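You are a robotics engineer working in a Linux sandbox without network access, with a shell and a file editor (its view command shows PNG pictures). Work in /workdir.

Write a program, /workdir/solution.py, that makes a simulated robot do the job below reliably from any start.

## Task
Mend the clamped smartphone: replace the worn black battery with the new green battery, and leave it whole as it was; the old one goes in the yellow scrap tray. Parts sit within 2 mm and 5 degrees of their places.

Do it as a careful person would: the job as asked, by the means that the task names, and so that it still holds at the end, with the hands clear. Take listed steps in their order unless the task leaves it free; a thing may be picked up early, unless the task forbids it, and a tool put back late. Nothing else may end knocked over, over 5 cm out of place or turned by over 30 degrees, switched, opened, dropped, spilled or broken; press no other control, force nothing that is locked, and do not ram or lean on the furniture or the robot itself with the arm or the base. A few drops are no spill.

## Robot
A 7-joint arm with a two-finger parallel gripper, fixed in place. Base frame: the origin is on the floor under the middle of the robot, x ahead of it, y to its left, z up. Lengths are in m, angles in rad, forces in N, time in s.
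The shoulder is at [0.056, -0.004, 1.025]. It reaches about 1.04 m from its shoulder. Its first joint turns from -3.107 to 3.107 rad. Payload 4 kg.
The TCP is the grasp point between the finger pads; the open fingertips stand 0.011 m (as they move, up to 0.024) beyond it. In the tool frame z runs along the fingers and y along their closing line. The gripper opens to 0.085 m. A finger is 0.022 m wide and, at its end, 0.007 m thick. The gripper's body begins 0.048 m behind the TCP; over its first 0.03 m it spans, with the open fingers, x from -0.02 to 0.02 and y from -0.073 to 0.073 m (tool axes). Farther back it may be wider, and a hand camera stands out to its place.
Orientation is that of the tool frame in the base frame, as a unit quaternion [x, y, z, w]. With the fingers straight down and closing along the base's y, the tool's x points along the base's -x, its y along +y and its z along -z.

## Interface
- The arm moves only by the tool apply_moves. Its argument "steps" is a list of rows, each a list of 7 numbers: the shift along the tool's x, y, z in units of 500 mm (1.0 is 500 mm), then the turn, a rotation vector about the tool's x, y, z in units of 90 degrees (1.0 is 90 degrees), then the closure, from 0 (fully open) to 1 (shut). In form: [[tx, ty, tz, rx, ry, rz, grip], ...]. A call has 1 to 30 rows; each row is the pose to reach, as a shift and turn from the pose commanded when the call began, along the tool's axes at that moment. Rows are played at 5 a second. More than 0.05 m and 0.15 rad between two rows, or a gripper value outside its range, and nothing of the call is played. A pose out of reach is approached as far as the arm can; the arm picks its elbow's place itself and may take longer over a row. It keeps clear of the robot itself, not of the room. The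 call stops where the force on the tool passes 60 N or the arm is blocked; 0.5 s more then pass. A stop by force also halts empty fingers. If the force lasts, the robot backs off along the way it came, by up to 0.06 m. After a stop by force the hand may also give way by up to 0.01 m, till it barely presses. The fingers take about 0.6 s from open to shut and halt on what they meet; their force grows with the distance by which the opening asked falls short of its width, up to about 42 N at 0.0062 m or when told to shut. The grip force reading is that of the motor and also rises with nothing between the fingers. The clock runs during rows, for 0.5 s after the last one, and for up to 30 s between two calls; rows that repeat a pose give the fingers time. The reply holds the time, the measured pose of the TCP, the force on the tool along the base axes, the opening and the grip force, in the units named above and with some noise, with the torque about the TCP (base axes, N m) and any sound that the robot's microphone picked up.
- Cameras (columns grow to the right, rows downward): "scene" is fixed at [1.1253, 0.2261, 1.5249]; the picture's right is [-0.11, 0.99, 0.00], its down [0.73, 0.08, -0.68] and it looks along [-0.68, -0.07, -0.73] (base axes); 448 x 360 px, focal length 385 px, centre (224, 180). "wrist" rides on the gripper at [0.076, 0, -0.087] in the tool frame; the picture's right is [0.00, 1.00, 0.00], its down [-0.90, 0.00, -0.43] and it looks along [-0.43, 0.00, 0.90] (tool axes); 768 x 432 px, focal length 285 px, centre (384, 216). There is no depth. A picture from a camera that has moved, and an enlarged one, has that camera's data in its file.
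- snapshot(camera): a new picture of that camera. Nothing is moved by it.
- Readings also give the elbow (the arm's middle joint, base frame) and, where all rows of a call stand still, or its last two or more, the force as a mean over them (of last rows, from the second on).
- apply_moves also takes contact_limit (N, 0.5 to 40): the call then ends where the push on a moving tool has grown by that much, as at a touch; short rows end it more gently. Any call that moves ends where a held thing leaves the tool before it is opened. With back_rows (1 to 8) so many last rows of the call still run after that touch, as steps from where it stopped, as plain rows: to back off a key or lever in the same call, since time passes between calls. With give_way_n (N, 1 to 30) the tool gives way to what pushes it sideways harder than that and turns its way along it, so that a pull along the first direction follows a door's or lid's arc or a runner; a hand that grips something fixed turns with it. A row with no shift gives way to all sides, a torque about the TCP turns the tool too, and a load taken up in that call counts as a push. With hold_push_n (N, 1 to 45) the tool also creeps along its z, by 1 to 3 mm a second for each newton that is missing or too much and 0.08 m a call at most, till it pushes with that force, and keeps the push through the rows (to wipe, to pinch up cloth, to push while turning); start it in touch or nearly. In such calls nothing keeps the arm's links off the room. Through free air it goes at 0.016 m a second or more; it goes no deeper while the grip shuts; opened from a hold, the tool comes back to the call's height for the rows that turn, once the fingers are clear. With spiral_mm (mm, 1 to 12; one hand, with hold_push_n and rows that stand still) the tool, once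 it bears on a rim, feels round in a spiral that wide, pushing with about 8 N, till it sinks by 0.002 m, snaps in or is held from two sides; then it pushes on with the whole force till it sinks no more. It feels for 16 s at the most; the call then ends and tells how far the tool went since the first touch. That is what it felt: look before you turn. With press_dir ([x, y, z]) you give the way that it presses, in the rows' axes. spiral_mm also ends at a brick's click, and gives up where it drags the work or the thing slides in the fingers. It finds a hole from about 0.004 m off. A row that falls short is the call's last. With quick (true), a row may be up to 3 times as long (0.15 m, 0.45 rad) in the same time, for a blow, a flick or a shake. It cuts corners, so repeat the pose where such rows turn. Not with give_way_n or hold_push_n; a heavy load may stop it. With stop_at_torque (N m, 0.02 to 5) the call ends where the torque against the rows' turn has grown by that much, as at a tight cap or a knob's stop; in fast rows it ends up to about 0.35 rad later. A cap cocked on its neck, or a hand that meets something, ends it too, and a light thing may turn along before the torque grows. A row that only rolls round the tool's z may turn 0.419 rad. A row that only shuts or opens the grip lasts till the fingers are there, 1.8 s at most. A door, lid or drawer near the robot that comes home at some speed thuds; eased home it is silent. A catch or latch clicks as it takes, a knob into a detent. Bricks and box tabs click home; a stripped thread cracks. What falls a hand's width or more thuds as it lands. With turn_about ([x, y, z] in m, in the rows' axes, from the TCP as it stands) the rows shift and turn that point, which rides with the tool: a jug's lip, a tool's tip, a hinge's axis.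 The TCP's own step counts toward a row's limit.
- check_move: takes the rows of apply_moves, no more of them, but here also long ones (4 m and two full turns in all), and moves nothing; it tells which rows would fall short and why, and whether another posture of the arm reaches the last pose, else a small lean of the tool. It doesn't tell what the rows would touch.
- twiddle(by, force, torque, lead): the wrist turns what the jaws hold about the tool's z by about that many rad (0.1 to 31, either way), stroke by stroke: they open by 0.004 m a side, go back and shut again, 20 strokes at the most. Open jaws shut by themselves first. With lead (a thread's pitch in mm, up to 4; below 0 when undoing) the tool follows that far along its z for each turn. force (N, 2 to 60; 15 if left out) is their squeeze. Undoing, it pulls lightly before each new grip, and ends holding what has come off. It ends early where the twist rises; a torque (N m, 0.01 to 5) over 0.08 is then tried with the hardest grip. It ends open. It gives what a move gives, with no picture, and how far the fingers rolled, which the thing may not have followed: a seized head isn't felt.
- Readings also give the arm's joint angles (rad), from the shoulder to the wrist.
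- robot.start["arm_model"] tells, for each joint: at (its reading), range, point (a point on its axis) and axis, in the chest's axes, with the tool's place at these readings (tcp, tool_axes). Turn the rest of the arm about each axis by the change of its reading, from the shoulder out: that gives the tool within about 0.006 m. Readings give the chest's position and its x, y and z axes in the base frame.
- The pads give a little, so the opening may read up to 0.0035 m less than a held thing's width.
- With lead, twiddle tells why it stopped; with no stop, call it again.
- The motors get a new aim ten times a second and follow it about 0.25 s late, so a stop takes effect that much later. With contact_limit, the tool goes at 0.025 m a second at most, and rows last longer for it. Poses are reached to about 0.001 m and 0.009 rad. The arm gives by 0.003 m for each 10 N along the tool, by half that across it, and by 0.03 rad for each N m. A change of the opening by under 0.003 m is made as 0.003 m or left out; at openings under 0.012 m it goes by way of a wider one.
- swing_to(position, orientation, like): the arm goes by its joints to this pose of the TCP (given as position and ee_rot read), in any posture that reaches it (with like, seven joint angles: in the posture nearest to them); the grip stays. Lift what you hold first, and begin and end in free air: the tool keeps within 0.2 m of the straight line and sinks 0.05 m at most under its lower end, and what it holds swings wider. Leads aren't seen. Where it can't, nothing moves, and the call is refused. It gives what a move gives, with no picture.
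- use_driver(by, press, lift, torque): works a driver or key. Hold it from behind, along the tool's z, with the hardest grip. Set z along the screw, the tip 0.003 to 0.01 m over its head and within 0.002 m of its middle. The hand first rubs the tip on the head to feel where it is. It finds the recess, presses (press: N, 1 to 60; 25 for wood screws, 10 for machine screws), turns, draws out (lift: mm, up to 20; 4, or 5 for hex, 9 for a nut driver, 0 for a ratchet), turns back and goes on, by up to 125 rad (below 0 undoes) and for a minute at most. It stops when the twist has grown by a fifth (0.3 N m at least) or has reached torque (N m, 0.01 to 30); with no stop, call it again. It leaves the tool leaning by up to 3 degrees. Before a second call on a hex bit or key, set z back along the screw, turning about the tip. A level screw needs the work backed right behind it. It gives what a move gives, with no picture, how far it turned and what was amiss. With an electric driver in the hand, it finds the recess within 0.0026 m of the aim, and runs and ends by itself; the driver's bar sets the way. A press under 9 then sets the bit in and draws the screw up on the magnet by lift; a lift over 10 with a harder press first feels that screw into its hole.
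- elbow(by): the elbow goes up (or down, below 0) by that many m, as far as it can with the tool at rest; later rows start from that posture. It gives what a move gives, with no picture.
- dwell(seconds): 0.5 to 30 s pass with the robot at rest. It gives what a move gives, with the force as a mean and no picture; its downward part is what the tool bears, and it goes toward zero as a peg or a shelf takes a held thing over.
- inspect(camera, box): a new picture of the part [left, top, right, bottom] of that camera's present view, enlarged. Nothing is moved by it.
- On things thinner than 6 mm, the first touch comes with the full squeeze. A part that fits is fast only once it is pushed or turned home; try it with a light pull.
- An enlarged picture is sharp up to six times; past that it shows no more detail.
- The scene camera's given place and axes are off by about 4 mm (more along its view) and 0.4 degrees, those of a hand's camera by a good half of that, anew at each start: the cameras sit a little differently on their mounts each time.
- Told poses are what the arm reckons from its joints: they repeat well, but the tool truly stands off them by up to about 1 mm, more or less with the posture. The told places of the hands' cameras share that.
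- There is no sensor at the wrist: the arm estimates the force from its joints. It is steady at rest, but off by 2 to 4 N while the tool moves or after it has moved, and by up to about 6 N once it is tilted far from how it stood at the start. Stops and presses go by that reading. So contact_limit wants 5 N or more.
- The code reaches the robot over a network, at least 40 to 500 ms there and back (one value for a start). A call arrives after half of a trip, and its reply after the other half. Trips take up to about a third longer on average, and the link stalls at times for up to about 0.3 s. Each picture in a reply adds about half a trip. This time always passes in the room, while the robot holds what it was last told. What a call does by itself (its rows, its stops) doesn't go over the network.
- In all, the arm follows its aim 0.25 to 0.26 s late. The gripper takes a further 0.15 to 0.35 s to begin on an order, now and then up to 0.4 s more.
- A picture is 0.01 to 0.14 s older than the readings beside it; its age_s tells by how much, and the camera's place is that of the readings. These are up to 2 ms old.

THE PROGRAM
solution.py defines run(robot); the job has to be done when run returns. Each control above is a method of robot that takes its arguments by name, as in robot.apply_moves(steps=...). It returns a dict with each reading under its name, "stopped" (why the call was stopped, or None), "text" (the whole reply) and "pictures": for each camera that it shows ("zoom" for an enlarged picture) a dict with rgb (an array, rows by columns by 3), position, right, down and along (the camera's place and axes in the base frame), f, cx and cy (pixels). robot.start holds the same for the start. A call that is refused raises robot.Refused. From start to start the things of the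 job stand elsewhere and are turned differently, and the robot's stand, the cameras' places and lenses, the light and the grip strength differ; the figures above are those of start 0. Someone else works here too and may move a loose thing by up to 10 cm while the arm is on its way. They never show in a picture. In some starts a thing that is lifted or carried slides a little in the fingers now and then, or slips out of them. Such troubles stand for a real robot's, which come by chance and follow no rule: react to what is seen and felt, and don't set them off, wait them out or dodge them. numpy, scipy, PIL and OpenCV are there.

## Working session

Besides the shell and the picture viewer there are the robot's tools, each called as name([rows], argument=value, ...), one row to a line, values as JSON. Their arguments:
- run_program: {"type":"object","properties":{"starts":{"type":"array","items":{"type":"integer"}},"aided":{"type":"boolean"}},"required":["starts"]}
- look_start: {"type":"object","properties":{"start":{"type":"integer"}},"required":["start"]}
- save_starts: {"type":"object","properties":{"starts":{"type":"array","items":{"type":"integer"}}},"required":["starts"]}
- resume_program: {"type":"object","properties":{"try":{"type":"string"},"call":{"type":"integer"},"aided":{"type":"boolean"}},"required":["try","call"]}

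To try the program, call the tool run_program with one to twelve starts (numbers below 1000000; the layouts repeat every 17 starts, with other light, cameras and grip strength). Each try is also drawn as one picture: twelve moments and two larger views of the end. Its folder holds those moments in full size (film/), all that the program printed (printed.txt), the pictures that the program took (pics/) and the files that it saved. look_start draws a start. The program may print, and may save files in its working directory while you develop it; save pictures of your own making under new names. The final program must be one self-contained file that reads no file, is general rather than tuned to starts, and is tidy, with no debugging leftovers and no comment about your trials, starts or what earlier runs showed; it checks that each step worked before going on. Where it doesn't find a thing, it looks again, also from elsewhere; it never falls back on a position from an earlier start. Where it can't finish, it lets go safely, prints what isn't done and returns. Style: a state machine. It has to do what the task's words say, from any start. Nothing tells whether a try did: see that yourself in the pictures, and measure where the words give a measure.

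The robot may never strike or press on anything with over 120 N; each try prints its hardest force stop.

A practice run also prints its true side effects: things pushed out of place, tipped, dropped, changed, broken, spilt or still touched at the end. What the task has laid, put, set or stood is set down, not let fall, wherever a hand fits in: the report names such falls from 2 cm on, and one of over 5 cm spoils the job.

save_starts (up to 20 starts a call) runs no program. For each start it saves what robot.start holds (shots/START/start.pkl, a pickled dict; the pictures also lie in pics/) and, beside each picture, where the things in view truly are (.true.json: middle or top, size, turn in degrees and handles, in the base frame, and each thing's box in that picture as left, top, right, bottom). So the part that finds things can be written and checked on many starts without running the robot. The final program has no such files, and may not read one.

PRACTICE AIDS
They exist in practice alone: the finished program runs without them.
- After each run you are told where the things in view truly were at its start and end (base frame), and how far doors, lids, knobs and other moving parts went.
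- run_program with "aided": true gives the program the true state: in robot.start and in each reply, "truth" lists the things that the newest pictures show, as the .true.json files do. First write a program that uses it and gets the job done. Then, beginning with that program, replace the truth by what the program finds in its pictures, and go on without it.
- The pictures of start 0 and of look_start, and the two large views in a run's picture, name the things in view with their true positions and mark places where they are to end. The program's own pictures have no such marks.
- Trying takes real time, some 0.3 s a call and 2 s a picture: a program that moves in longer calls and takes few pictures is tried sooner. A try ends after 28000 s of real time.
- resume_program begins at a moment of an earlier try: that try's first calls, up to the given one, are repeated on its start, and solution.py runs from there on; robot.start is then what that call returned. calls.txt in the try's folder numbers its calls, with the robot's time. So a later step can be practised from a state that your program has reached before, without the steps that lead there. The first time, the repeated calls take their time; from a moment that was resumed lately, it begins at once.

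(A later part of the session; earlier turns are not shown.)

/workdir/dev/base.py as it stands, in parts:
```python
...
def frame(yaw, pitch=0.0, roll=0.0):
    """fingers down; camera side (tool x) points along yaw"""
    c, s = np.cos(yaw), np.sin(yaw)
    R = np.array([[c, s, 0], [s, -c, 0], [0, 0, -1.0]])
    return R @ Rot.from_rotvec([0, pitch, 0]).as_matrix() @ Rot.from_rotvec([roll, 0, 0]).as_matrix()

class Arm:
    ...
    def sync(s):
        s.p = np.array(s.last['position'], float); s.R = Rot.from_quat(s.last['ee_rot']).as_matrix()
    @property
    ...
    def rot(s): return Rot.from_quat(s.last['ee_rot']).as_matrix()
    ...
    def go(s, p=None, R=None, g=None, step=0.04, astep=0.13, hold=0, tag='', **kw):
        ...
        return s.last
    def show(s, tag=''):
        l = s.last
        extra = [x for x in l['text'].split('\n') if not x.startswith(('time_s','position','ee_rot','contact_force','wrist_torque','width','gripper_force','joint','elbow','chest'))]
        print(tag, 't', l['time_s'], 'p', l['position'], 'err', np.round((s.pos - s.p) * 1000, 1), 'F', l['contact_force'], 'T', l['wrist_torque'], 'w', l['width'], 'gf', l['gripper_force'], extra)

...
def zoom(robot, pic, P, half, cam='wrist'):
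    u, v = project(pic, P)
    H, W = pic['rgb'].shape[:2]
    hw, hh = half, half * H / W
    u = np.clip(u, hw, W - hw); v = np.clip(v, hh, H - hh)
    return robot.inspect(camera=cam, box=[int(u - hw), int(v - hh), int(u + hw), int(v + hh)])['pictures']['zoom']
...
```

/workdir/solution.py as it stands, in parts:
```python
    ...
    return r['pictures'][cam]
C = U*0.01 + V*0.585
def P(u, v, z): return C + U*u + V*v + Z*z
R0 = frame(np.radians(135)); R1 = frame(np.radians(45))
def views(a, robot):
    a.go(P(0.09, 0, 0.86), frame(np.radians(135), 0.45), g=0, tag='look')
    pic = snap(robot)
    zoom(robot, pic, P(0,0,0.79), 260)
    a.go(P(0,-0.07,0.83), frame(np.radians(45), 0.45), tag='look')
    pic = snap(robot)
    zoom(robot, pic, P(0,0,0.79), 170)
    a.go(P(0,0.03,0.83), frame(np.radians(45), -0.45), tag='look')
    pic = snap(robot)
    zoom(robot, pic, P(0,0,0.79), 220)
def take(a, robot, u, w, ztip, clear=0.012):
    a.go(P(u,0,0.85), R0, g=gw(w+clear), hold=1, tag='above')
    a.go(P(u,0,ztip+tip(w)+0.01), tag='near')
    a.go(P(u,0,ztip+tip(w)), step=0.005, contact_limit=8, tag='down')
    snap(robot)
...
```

View /workdir/pics/m.png

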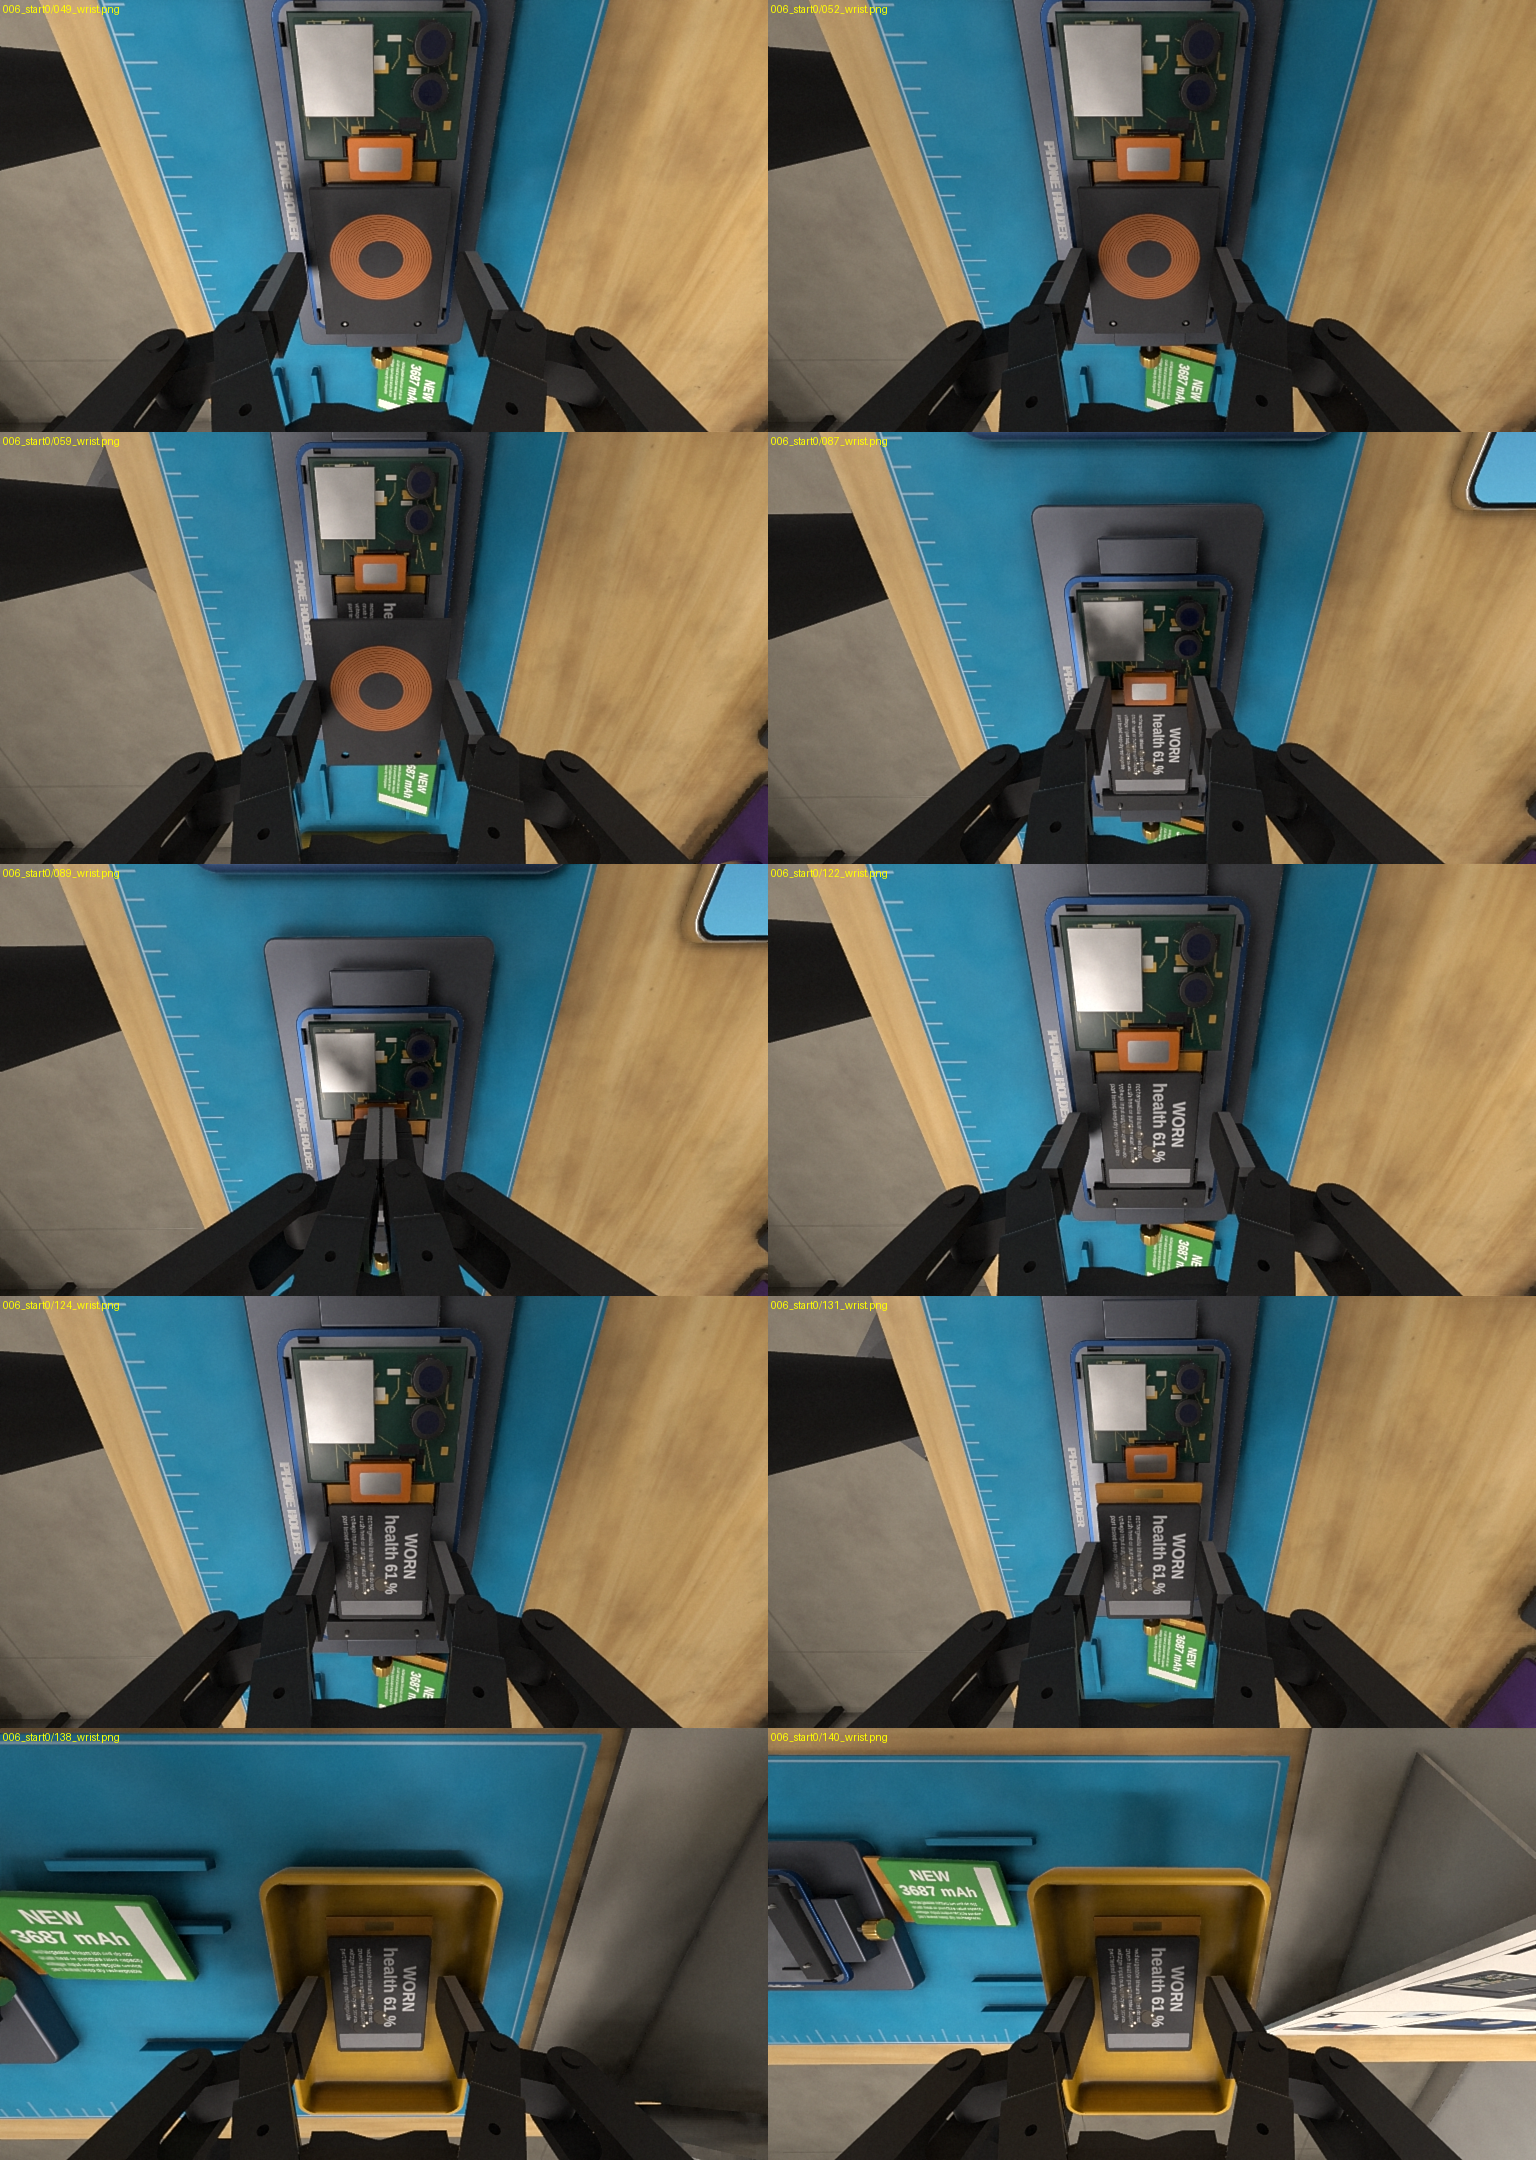

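View /workdir/pics/m2.png

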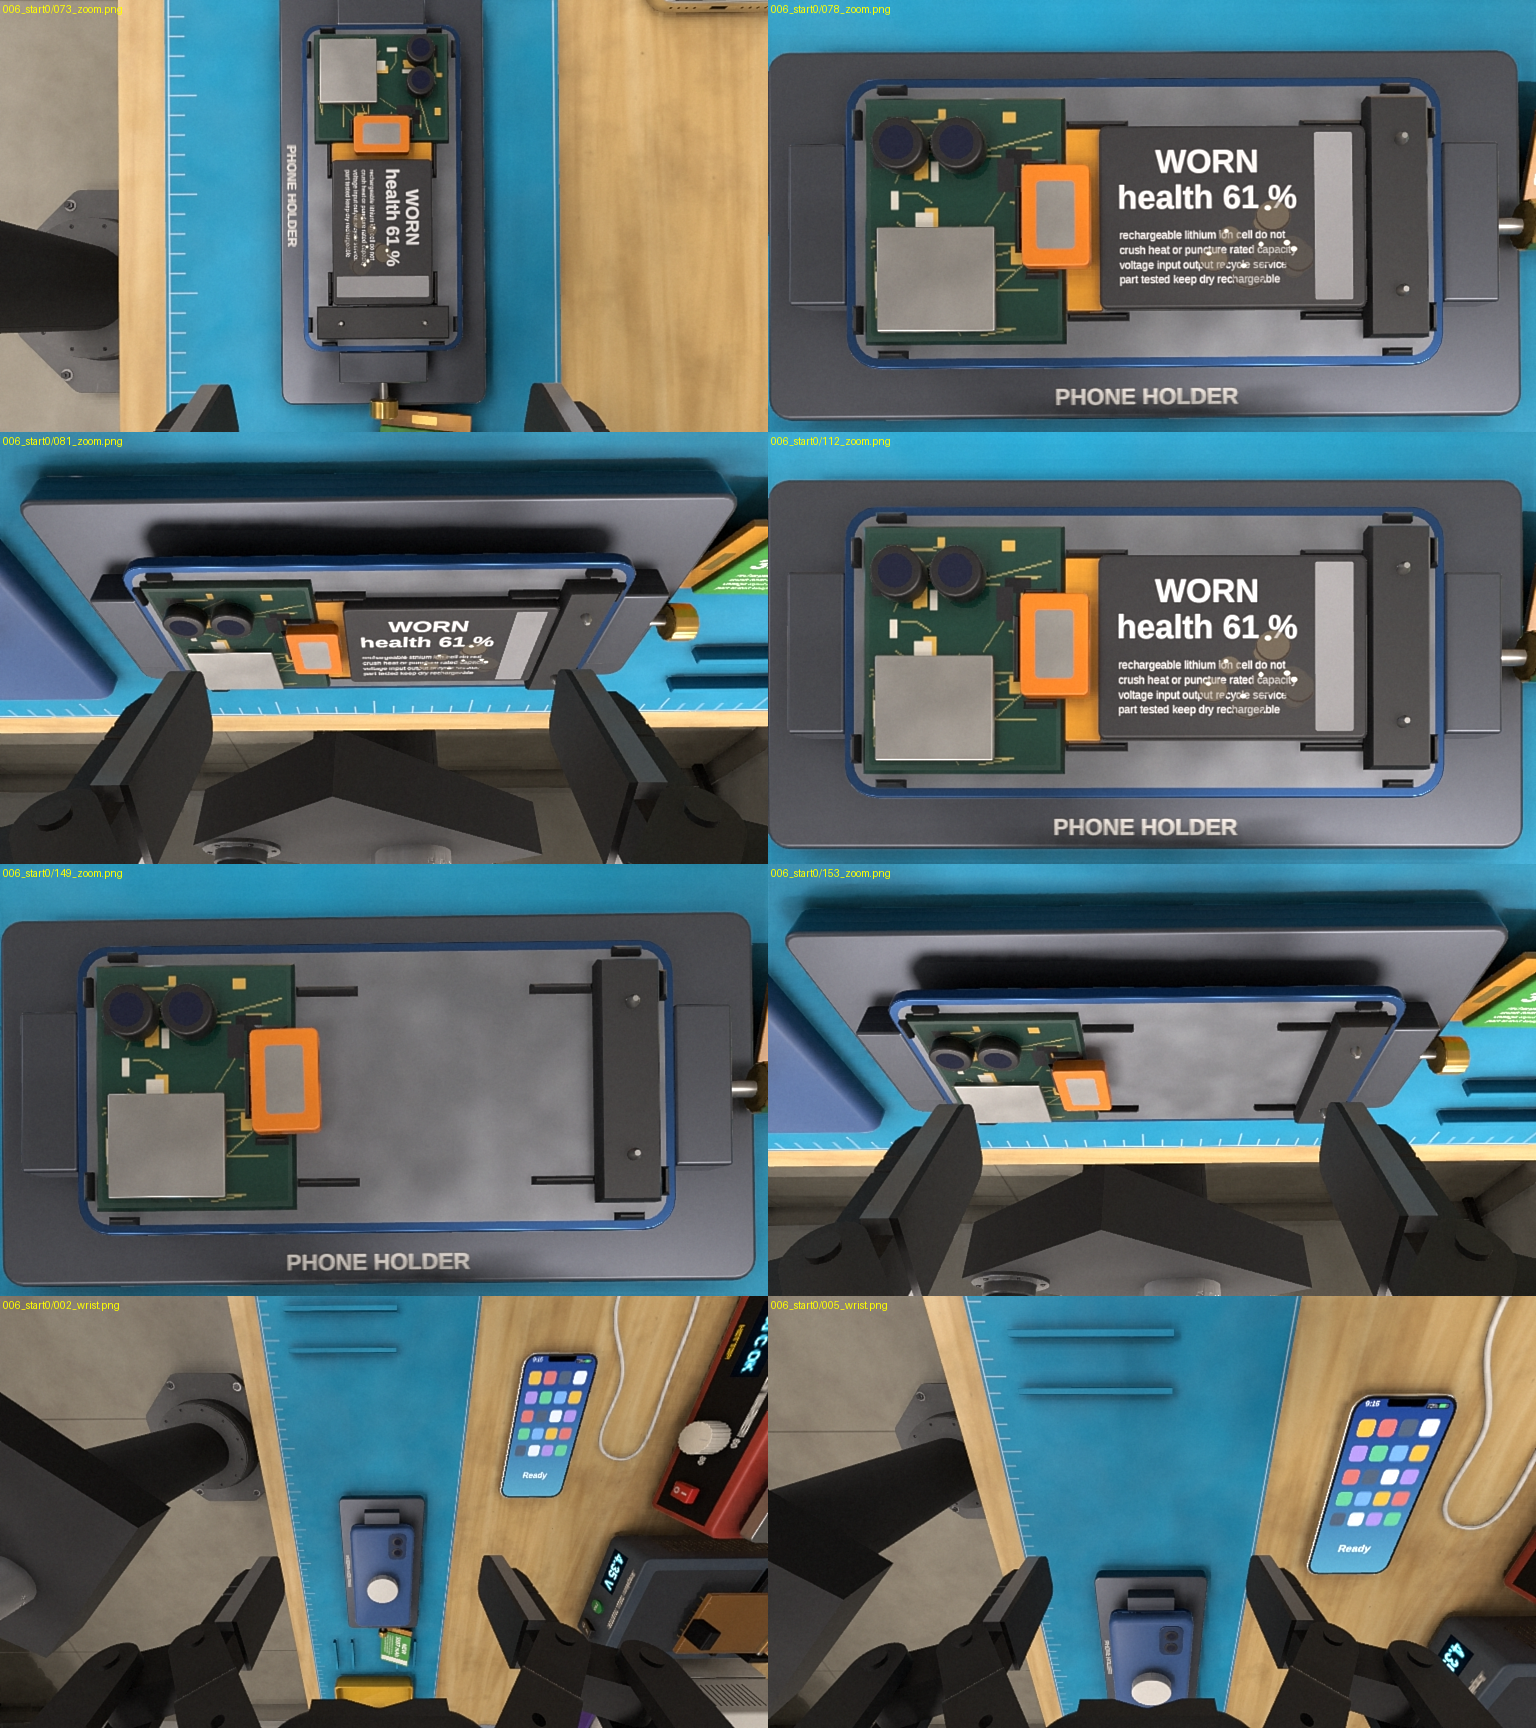

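```bash
cd /workdir; cat > dev/vis.py <<'EOF'
import json, numpy as np, cv2
from PIL import Image
from scipy.spatial.transform import Rotation as Rot
U = np.array([np.sqrt(.5), -np.sqrt(.5), 0]); V = np.array([np.sqrt(.5), np.sqrt(.5), 0]); Z = np.array([0, 0, 1.0])
def load(p):
    d = json.load(open(p.replace('.png', '.json')))
    for k in ('position','right','down','along'): d[k] = np.array(d[k])
    d['rgb'] = np.array(Image.open(p).convert('RGB'))
    return d
def project(pic, P):
    d = np.asarray(P, float) - pic['position']
    z = d @ pic['along']
    return np.stack([pic['cx'] + pic['f'] * (d @ pic['right']) / z, pic['cy'] + pic['f'] * (d @ pic['down']) / z], -1)
def fix(pic, x):
    p = dict(pic); R = np.stack([pic['right'], pic['down'], pic['along']], 1)
    p['position'] = pic['position'] + R @ x[:3]
    R = R @ Rot.from_rotvec(x[3:]).as_matrix()
    p['right'], p['down'], p['along'] = R.T
    return p
def ortho(pic, C, ur, vr, z, res=0.0002, grid=0.01):
    us = np.arange(ur[0], ur[1], res); vs = np.arange(vr[1], vr[0], -res)
    P = C + us[None,:,None]*U + vs[:,None,None]*V + z*Z
    m = (project(pic, P) - 0.5).astype(np.float32)
    im = cv2.remap(pic['rgb'], m[...,0], m[...,1], cv2.INTER_CUBIC)
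    if grid:
        o = im.copy()
        for u in np.arange(np.ceil(ur[0]/grid)*grid, ur[1], grid):
            x = int(round((u-ur[0])/res)); cv2.line(o,(x,0),(x,im.shape[0]),(255,255,0),1); cv2.putText(im,str(int(round(u*1000))),(x+2,10),0,0.35,(255,255,0))
        for v in np.arange(np.ceil(vr[0]/grid)*grid, vr[1], grid):
            y = int(round((vr[1]-v)/res)); cv2.line(o,(0,y),(im.shape[1],y),(255,255,0),1); cv2.putText(im,str(int(round(v*1000))),(2,y-2),0,0.35,(255,255,0))
        im = cv2.addWeighted(im,0.75,o,0.25,0)
    return im
EOF
cat > dev/ba.py <<'EOF'
import sys; sys.path.insert(0,'dev')
from vis import *
from scipy.optimize import least_squares
R='runs/006_start0/pics/'
names=['072_wrist','073_zoom','076_wrist','078_zoom','087_wrist','107_wrist','108_zoom','111_wrist','112_zoom','122_wrist','080_wrist','081_zoom','115_wrist']
pics=[load(R+n+'.png') for n in names]
sift=cv2.SIFT_create(3000)
kd=[sift.detectAndCompute(cv2.cvtColor(p['rgb'],cv2.COLOR_RGB2GRAY),None) for p in pics]
def rays(p,uv):
    d=p['along']+((uv[:,0:1]-p['cx'])*p['right']+(uv[:,1:2]-p['cy'])*p['down'])/p['f']
    return d/np.linalg.norm(d,axis=1,keepdims=True)
M=[]
for i in range(len(pics)):
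  for j in range(i):
    if np.linalg.norm(pics[i]['position']-pics[j]['position'])<0.01 and pics[i]['right']@pics[j]['right']>0.9: continue
    ms=[m for m,n in cv2.BFMatcher().knnMatch(kd[i][1],kd[j][1],k=2) if m.distance<0.7*n.distance]
    a=np.array([kd[i][0][m.queryIdx].pt for m in ms]).reshape(-1,2)+0.25; b=np.array([kd[j][0][m.trainIdx].pt for m in ms]).reshape(-1,2)+0.25
    if len(a)<3: continue
    ra,rb=rays(pics[i],a),rays(pics[j],b)
    A=pics[i]['position']+ra*((0.788-pics[i]['position'][2])/ra[:,2:]); B=pics[j]['position']+rb*((0.788-pics[j]['position'][2])/rb[:,2:])
    ok=np.linalg.norm(A-B,axis=1)<0.012
    if ok.sum()>3: M.append((i,j,a[ok],b[ok]))
print(sum(len(m[2]) for m in M),len(M))
def res(x):
    ps=[fix(p,x) for p in pics]; out=[]
    for i,j,a,b in M:
        n=np.cross(rays(ps[i],a),rays(ps[j],b)); n/=np.linalg.norm(n,axis=1,keepdims=True)
        out.append(n@(ps[i]['position']-ps[j]['position'])*1000)
    return np.concatenate(out+[x[:3]/0.002*.5,x[3:]/0.004*.5])
r=least_squares(res,np.zeros(6),loss='cauchy',f_scale=0.3,x_scale=0.001)
print(r.x, np.median(abs(res(r.x))), np.median(abs(res(r.x*0))))
np.save('dev/x0.npy',r.x)
C=U*0.01+V*0.585
ims=[ortho(fix(load(R+n+'.png'),r.x),C,(-0.085,0.085),(-0.042,0.042),0.791,0.00018) for n in ['078_zoom','073_zoom','040_zoom','149_zoom']]
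Image.fromarray(np.vstack([np.hstack(ims[:2]),np.hstack(ims[2:])])).save('pics/m.png')
ims=[ortho(fix(load(R+n+'.png'),r.x),C,(-0.32,0.34),(-0.11,0.11),0.769,0.0004,0.02) for n in ['005_wrist','007_wrist']]
Image.fromarray(np.vstack(ims)).save('pics/m2.png')
EOF
python3 dev/ba.py
```

```text
2389 35
[ 1.39834150e-03  1.18753401e-04 -2.40556752e-03 -5.35071102e-05
  2.36960324e-04  1.98609914e-03] 0.1401365978376053 1.9824791681299094
```

View /workdir/pics/m.png

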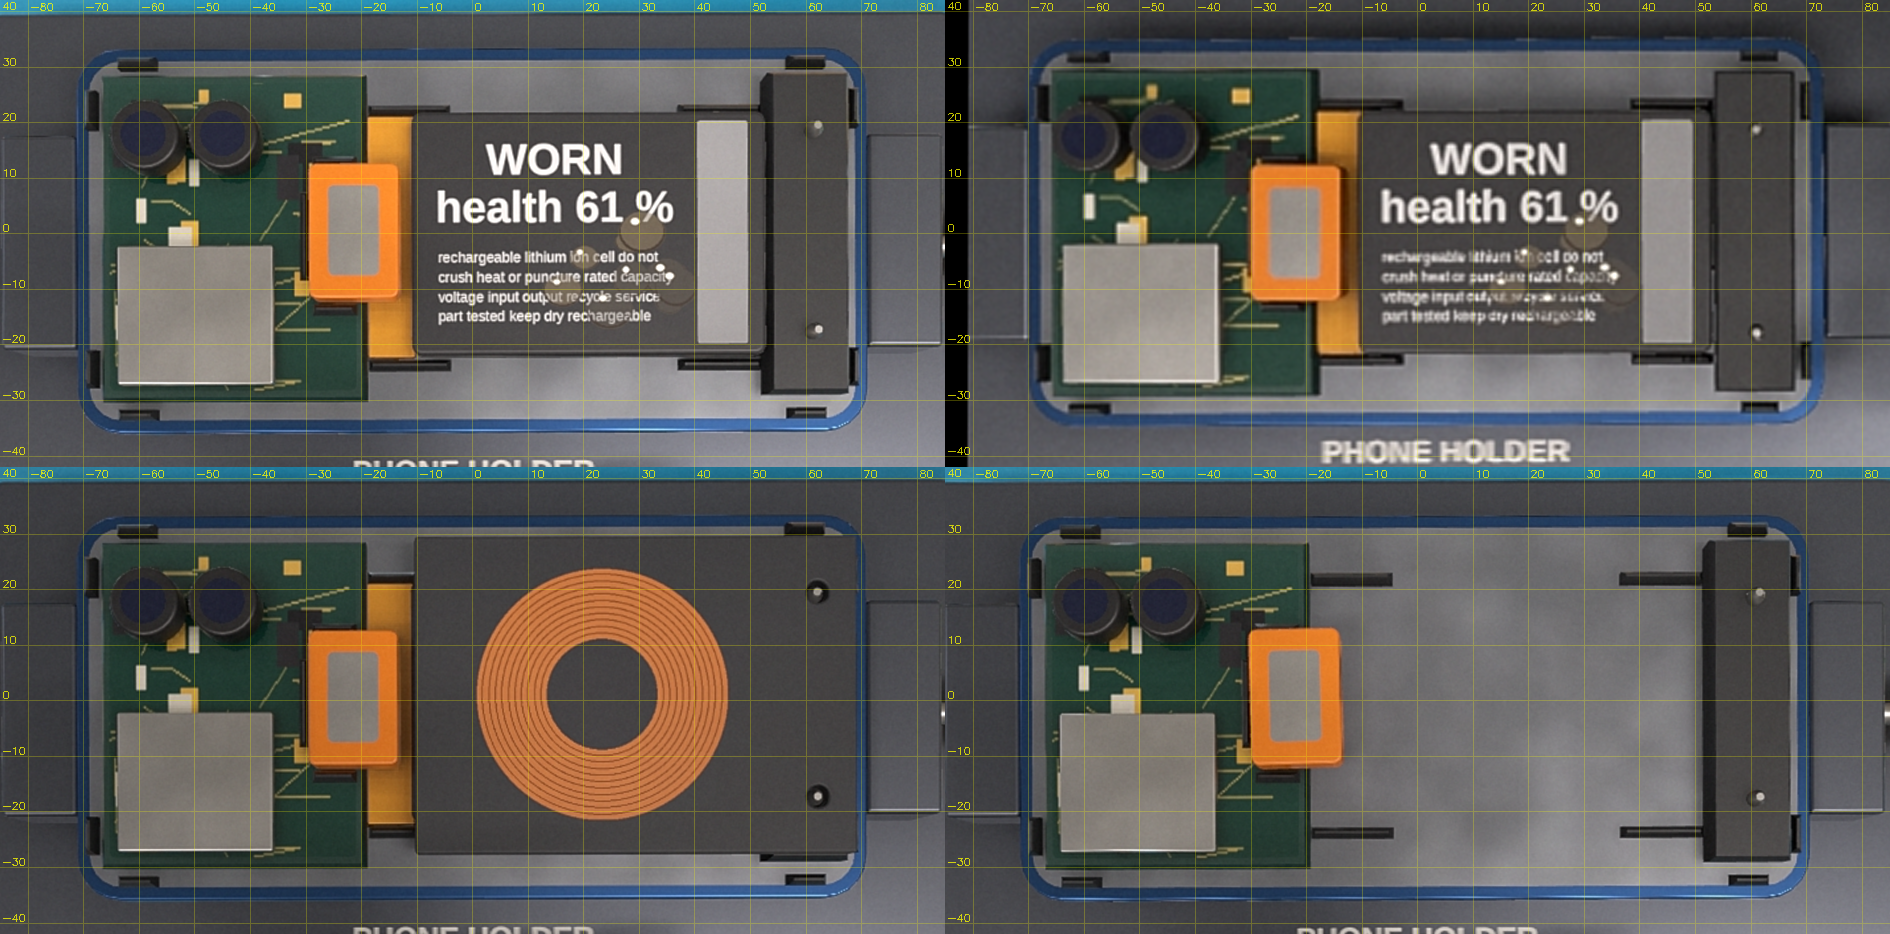

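View /workdir/pics/m2.png

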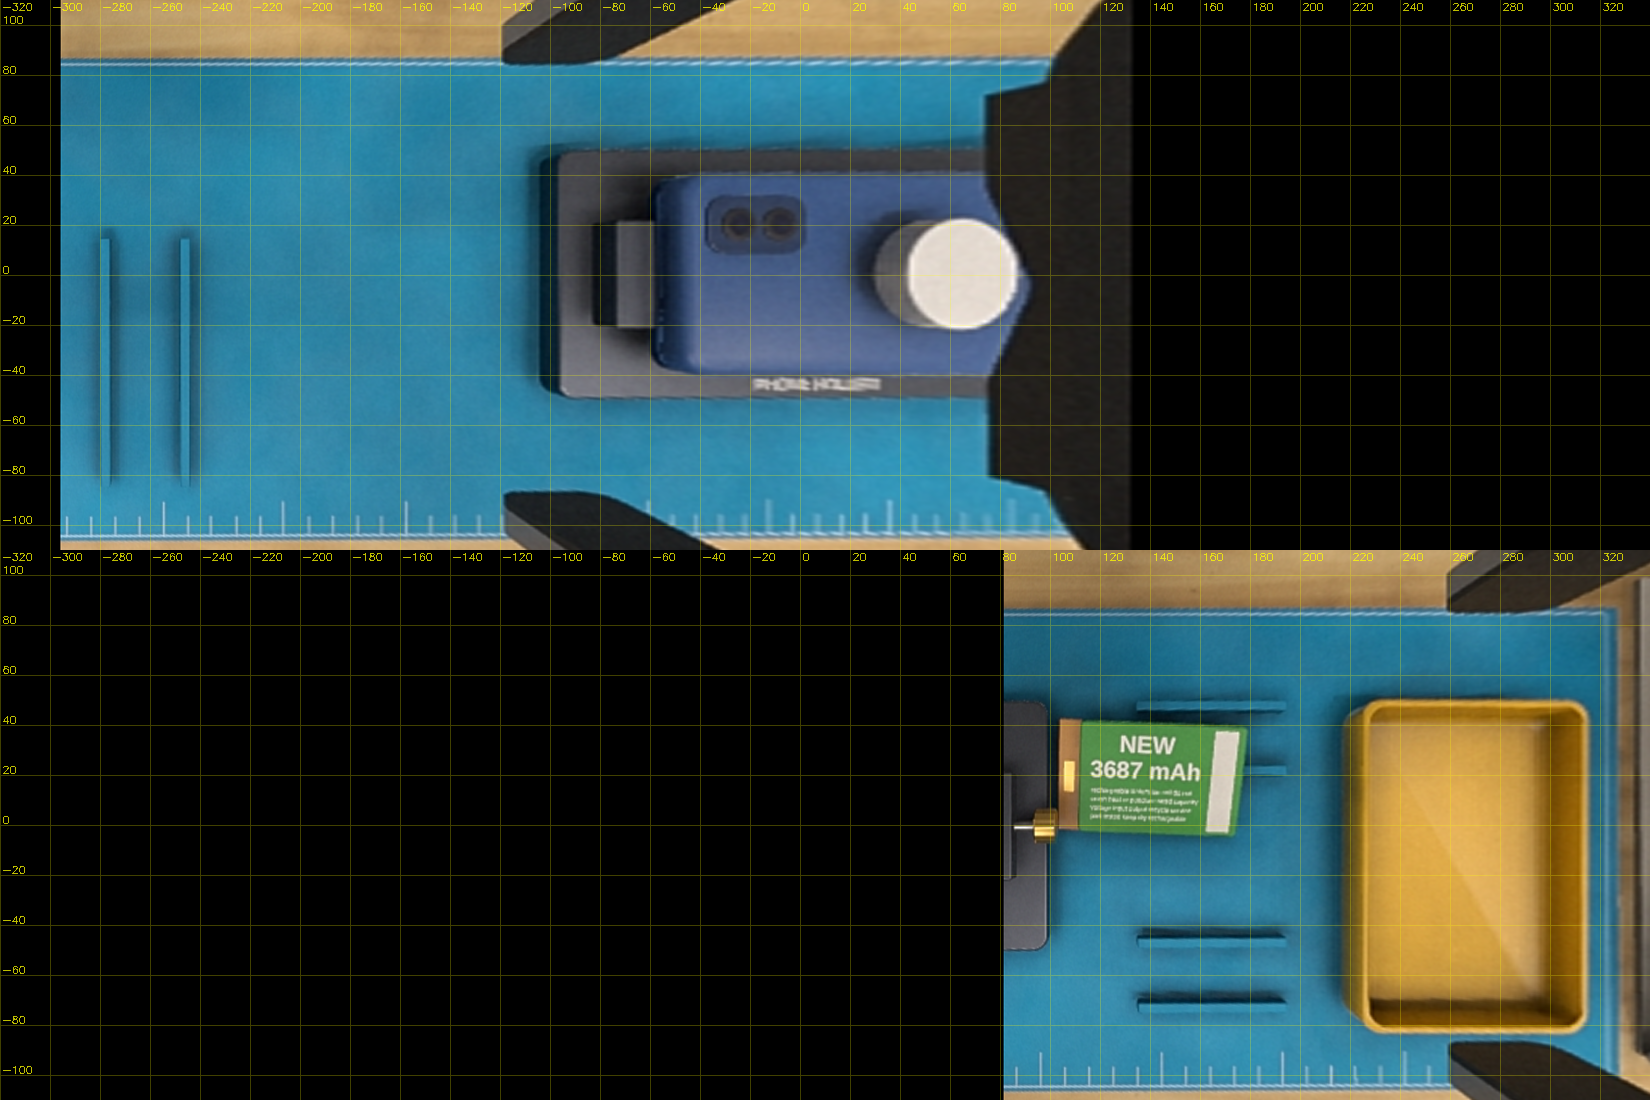

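```bash
cd /workdir; cat > dev/lay.py <<'EOF'
import sys; sys.path.insert(0,'dev')
from vis import *
ims=[]
for s in range(17):
    th={}
    for c in ('scene','wrist'):
        for t in json.load(open(f'shots/{s}/pics/000_{c}.true.json'))['things']: th[t['name']]=t
    C=np.array(th['phone back cover']['centre'])*[1,1,0]
    b=th['new green battery']; d=np.array(b['centre'])-C; t=th['yellow scrap tray']; e=np.array(t['top'])-C
    print(s,'C uv',round(C@U,3),round(C@V,3),'bat',round(d@U*1000),round(d@V*1000),b['centre'][2],b['yaw']+45,b['tilt'],b['foot_top_z'],'tray',round(e@U*1000),round(e@V*1000),t['yaw']+45,'r',round(np.hypot(t['top'][0]-.056,t['top'][1]),3))
    im=ortho(load(f'shots/{s}/pics/000_scene.png'),C,(-0.33,0.34),(-0.12,0.10),0.769,0.001,0)
    cv2.putText(im,str(s),(5,20),0,0.6,(255,255,255))
    ims.append(im)
ims.append(ims[0]*0)
Image.fromarray(np.vstack([np.hstack(ims[k:k+3]) for k in range(0,18,3)])).save('pics/m.png')
EOF
python3 dev/lay.py
```

```text
0 C uv 0.01 0.585 bat 141 18 0.771 -2.0 17 [0.762, 0.78] tray 261 -16 0.0 r 0.578
1 C uv 0.059 0.635 bat 165 -16 0.768 -14.0 9 [0.762, 0.774] tray 267 4 -3.0 r 0.664
2 C uv 0.06 0.685 bat 174 34 0.771 1.0 0 [0.769, 0.774] tray 276 -11 0.0 r 0.701
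3 C uv -0.09 0.585 bat 162 -19 0.768 -19.0 7 [0.762, 0.775] tray 274 2 -2.0 r 0.566
4 C uv -0.04 0.585 bat 179 -29 0.769 0.0 11 [0.762, 0.775] tray 274 -18 -1.0 r 0.562
5 C uv 0.059 0.635 bat 141 -39 0.77 -1.0 14 [0.762, 0.778] tray 270 -21 -1.0 r 0.643
6 C uv 0.11 0.685 bat 141 -11 0.764 -13.0 0 [0.762, 0.767] tray 271 -22 -1.0 r 0.711
7 C uv -0.04 0.635 bat 148 -60 0.771 1.0 0 [0.769, 0.774] tray 271 -19 -2.0 r 0.607
8 C uv 0.11 0.635 bat 142 -18 0.764 1.0 0 [0.762, 0.767] tray 268 -26 -3.0 r 0.662
9 C uv 0.06 0.585 bat 149 -16 0.764 14.0 0 [0.762, 0.767] tray 261 -12 -3.0 r 0.603
10 C uv 0.01 0.635 bat 153 -29 0.769 -3.0 10 [0.762, 0.775] tray 272 -3 2.0 r 0.64
11 C uv 0.01 0.585 bat 145 -19 0.764 -4.0 0 [0.762, 0.767] tray 263 -27 0.0 r 0.569
12 C uv 0.11 0.635 bat 165 7 0.769 -18.0 9 [0.762, 0.777] tray 273 -23 1.0 r 0.668
13 C uv 0.01 0.635 bat 165 -60 0.771 0.0 0 [0.769, 0.774] tray 266 -3 2.0 r 0.638
14 C uv 0.11 0.635 bat 134 -55 0.771 -4.0 0 [0.769, 0.774] tray 271 -6 -4.0 r 0.681
15 C uv 0.059 0.735 bat 153 -25 0.768 -9.0 8 [0.762, 0.775] tray 268 -22 6.0 r 0.733
16 C uv -0.04 0.635 bat 148 -63 0.771 7.0 0 [0.769, 0.774] tray 260 -28 0.0 r 0.596
```

View /workdir/pics/m.png

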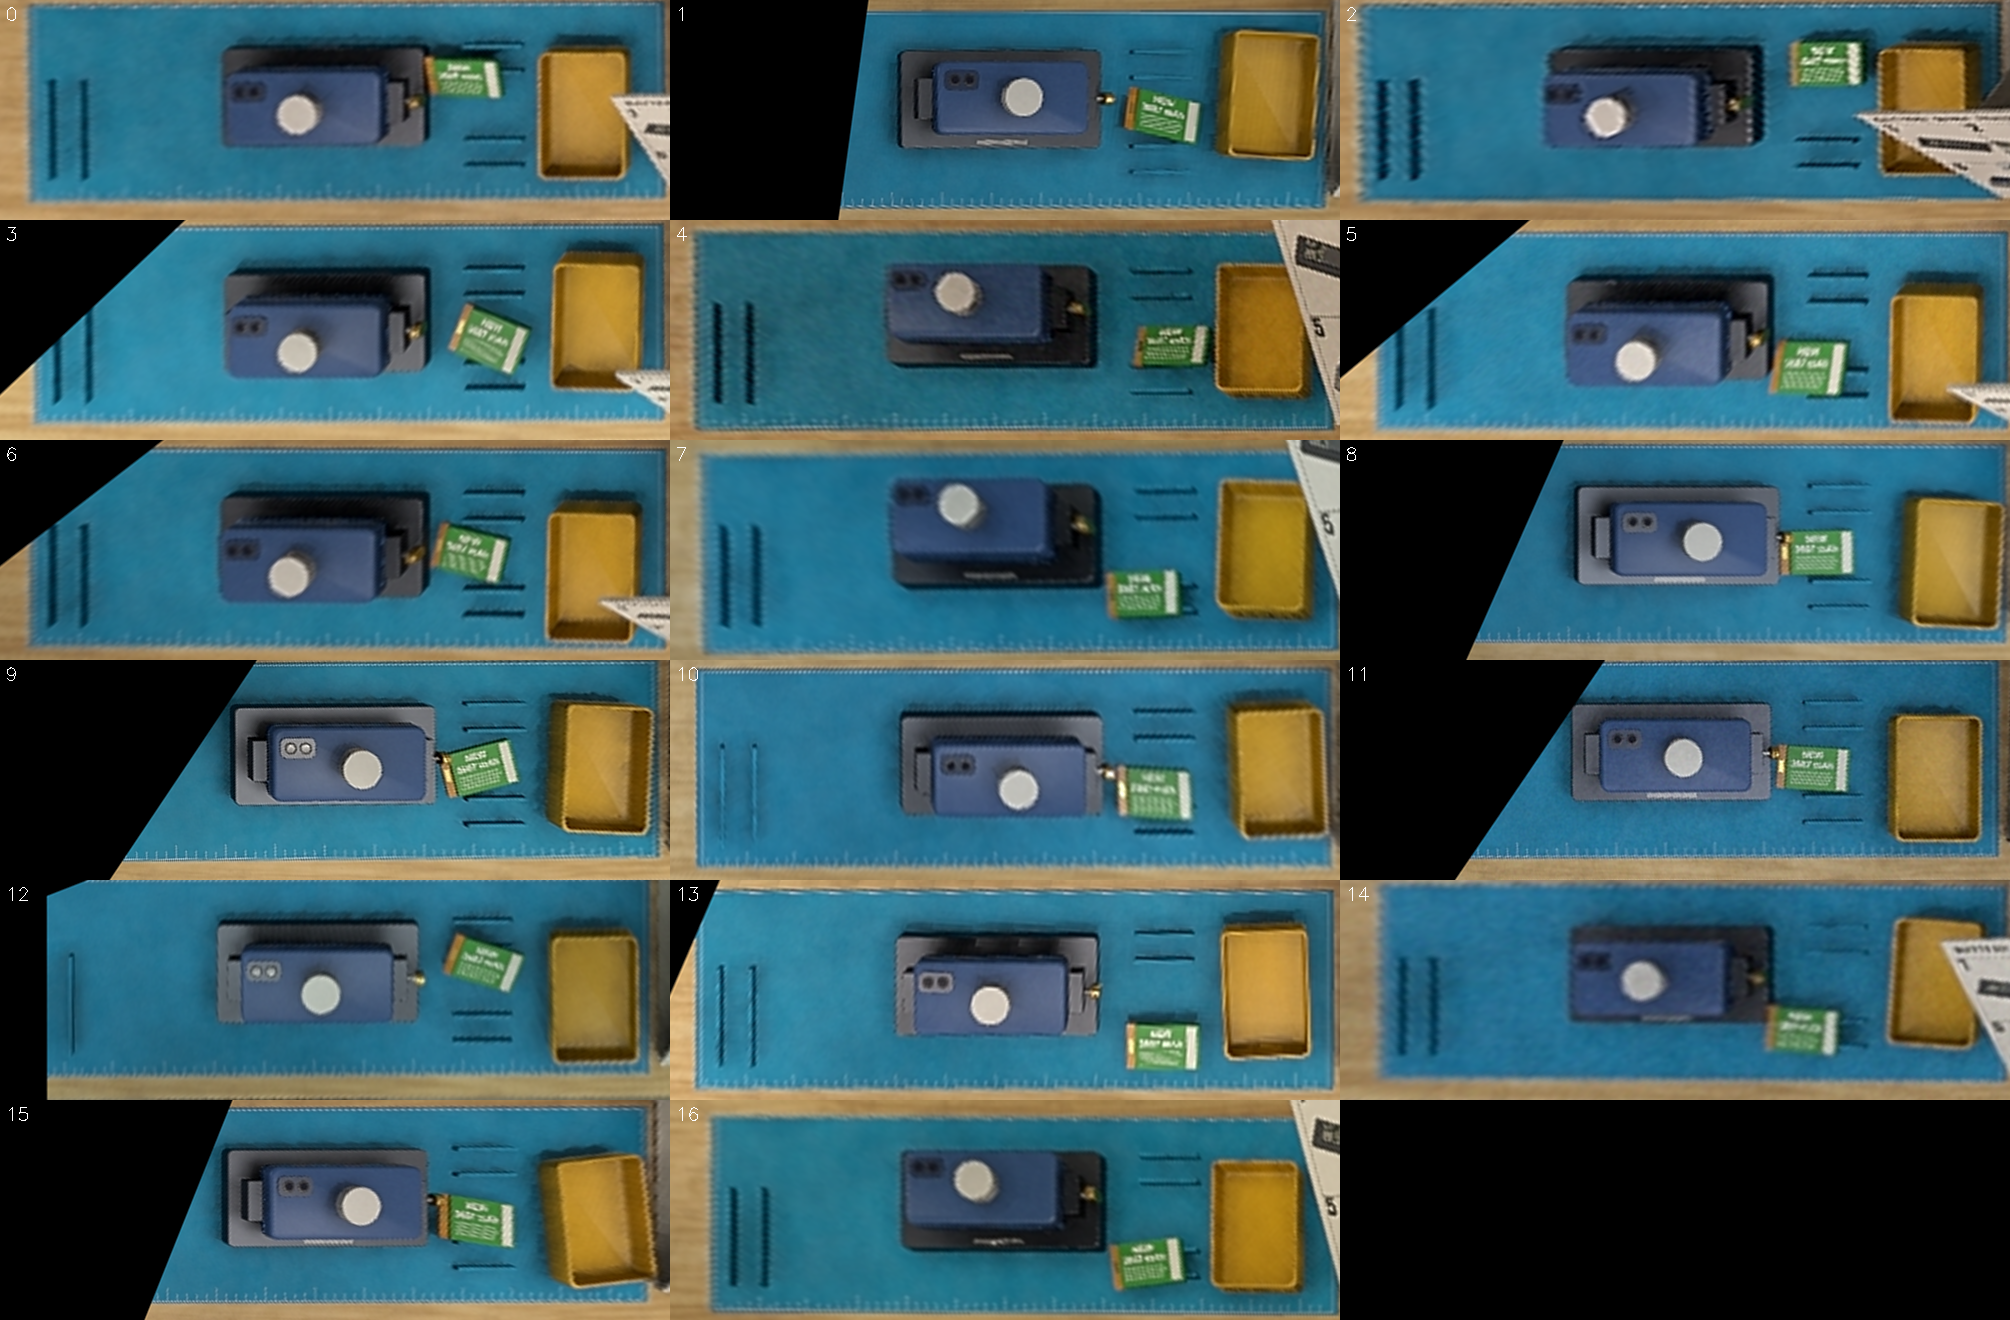

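save_starts(starts=[17,18,19,20,34,35,36,37])

```text
shots/17: start.pkl, pics/000_scene.true.json, pics/000_wrist.true.json
shots/18: start.pkl, pics/000_scene.true.json, pics/000_wrist.true.json
shots/19: start.pkl, pics/000_scene.true.json, pics/000_wrist.true.json
shots/20: start.pkl, pics/000_scene.true.json, pics/000_wrist.true.json
shots/34: start.pkl, pics/000_scene.true.json, pics/000_wrist.true.json
shots/35: start.pkl, pics/000_scene.true.json, pics/000_wrist.true.json
shots/36: start.pkl, pics/000_scene.true.json, pics/000_wrist.true.json
shots/37: start.pkl, pics/000_scene.true.json, pics/000_wrist.true.json
```

```bash
cd /workdir; python3 - <<'EOF'
s=open('dev/base.py').read()
s=s.replace('''    def show(s, tag=''):''','''    def exact(s, p, R=None, tag='', tol=0.00025, n=4, **kw):
        R = s.R.copy() if R is None else R
        s.go(p, R, tag=None, **kw)
        log = []
        for k in range(n + 1):
            e = p - s.pos; w = Rot.from_matrix(R @ s.rot.T).as_rotvec()
            log.append((np.round(np.array([e @ U, e @ V, e[2]]) * 1000, 1).tolist(), round(np.linalg.norm(w) * 1000)))
            if k == n or (np.abs(e).max() < tol and np.linalg.norm(w) < 0.005): break
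            s.go(s.p + e, Rot.from_rotvec(w).as_matrix() @ s.R, tag=None)
        print('  exact', log); s.show(tag)
    def show(s, tag=''):
        if tag is None: return''')
s=s[:s.index("        extra = [")]+'''        extra = [x[:60] for x in l['text'].split('\\n') if not x.startswith(('time_s','position','ee_rot','contact_force','wrist_torque','width','gripper_force','joint','elbow','chest','mean force'))]
        d = s.pos - C; e = s.pos - s.p; F = np.array(l['contact_force'])
        uv = lambda d, k=1000: np.round(np.array([d @ U, d @ V, d[2]]) * k, 1).tolist()
        print(tag, l['time_s'], uv(d), 'err', uv(e), 'F', uv(F, 1), 'w', l['width'], 'gf', l['gripper_force'], *extra)
'''+s[s.index("\ndef project"):]
s=s[:s.index("def tip")]+'''
C = U*0.01 + V*0.585
def P(u, v, z): return C + U*u + V*v + Z*z
R0 = frame(np.radians(135)); R1 = frame(np.radians(45))
def tip(w):
    return 0.0102 + 0.05715 * (np.sqrt(1 - (-0.087 + w / 2 / 0.05715) ** 2) - 0.755)
def gw(w): return float(np.clip(1 - w / 0.085, 0, 1))
def snap(robot, cam='wrist', keys=()):
    r = robot.snapshot(camera=cam)
    tr(r, keys)
    return r['pictures'][cam]
def tr(r, keys):
    for t in r.get('truth', []):
        if any(k in t['name'] for k in keys) and 'tilt' in t:
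            d = np.array(t['centre']) - C
            print('    TRUE', t['name'], np.round(np.array([d@U, d@V, d[2]])*1000, 1), t['yaw']+45, t['tilt'], t['foot_top_z'])
'''
open('dev/base.py','w').write(s)
EOF
cat > dev/e1.py <<'EOF'
def take(a, robot, u, w, ztip, clear=0.010, v=0, R=R0, z0=None):
    a.go(P(u,v,0.84), R, g=gw(w+clear), hold=1, tag=None)
    a.exact(P(u,v,ztip+tip(w)+0.008), tag='near')
    a.go(a.p - Z*0.008, step=0.002, contact_limit=5, tag='down')
    if a.last['stopped']: a.go(a.p + Z*0.0005, tag='off')
    a.go(g=1, tag='shut')
    pic = snap(robot); zoom(robot, pic, a.pos - Z*0.02, 190)
    a.go(a.p + Z*0.016, step=0.002, tag='pull')
    a.go(P(u,v,0.835), tag='up')
def put(a, robot, u, v, R, w, z, clear=0.01):
    a.go(P(u,v,a.p[2]), R, tag=None)
    a.exact(P(u,v,z+0.008), tag='lower')
    a.go(a.p - Z*0.014, step=0.002, contact_limit=5, tag='set')
    a.go(g=gw(w+clear), tag='open')
    a.go(P(u,v,0.84), tag='up')
def close(a, robot, pts):
    for p, R in ((P(0.02,0,0.825), R0), (P(-0.02,0.0,0.825), frame(np.radians(45), -0.3))):
        a.go(p, R, g=0.2, tag=None)
        pic = snap(robot, keys=('conn','worn'))
        for q in pts: zoom(robot, pic, q, 64)
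def run(robot):
    a = Arm(robot)
    a.go(P(0,0,0.9), R0, tag='hi')
    take(a, robot, 0, 0.036, 0.796)
    put(a, robot, -0.18, -0.01, R1, 0.036, 0.795)
    take(a, robot, 0.029, 0.056, 0.788)
    put(a, robot, -0.262, -0.035, R1, 0.056, 0.785)
    close(a, robot, [P(-0.022,0,0.791), P(0.06,0.018,0.791)])
    take(a, robot, -0.0206, 0.024, 0.787)
    put(a, robot, -0.12, 0, R0, 0.024, 0.786)
    close(a, robot, [P(-0.022,0,0.789)])
    take(a, robot, 0.017, 0.044, 0.785)
    put(a, robot, 0.165, -0.059, R0, 0.044, 0.791)
    close(a, robot, [P(-0.015,0.02,0.789), P(0.05,0.02,0.789)])
    a.go(P(0,0,0.86), R0, tag='hi')
    snap(robot, keys=('conn','worn','coil','cover'))
EOF
cat dev/base.py dev/e1.py > solution.py
```

```text
(no output)
```

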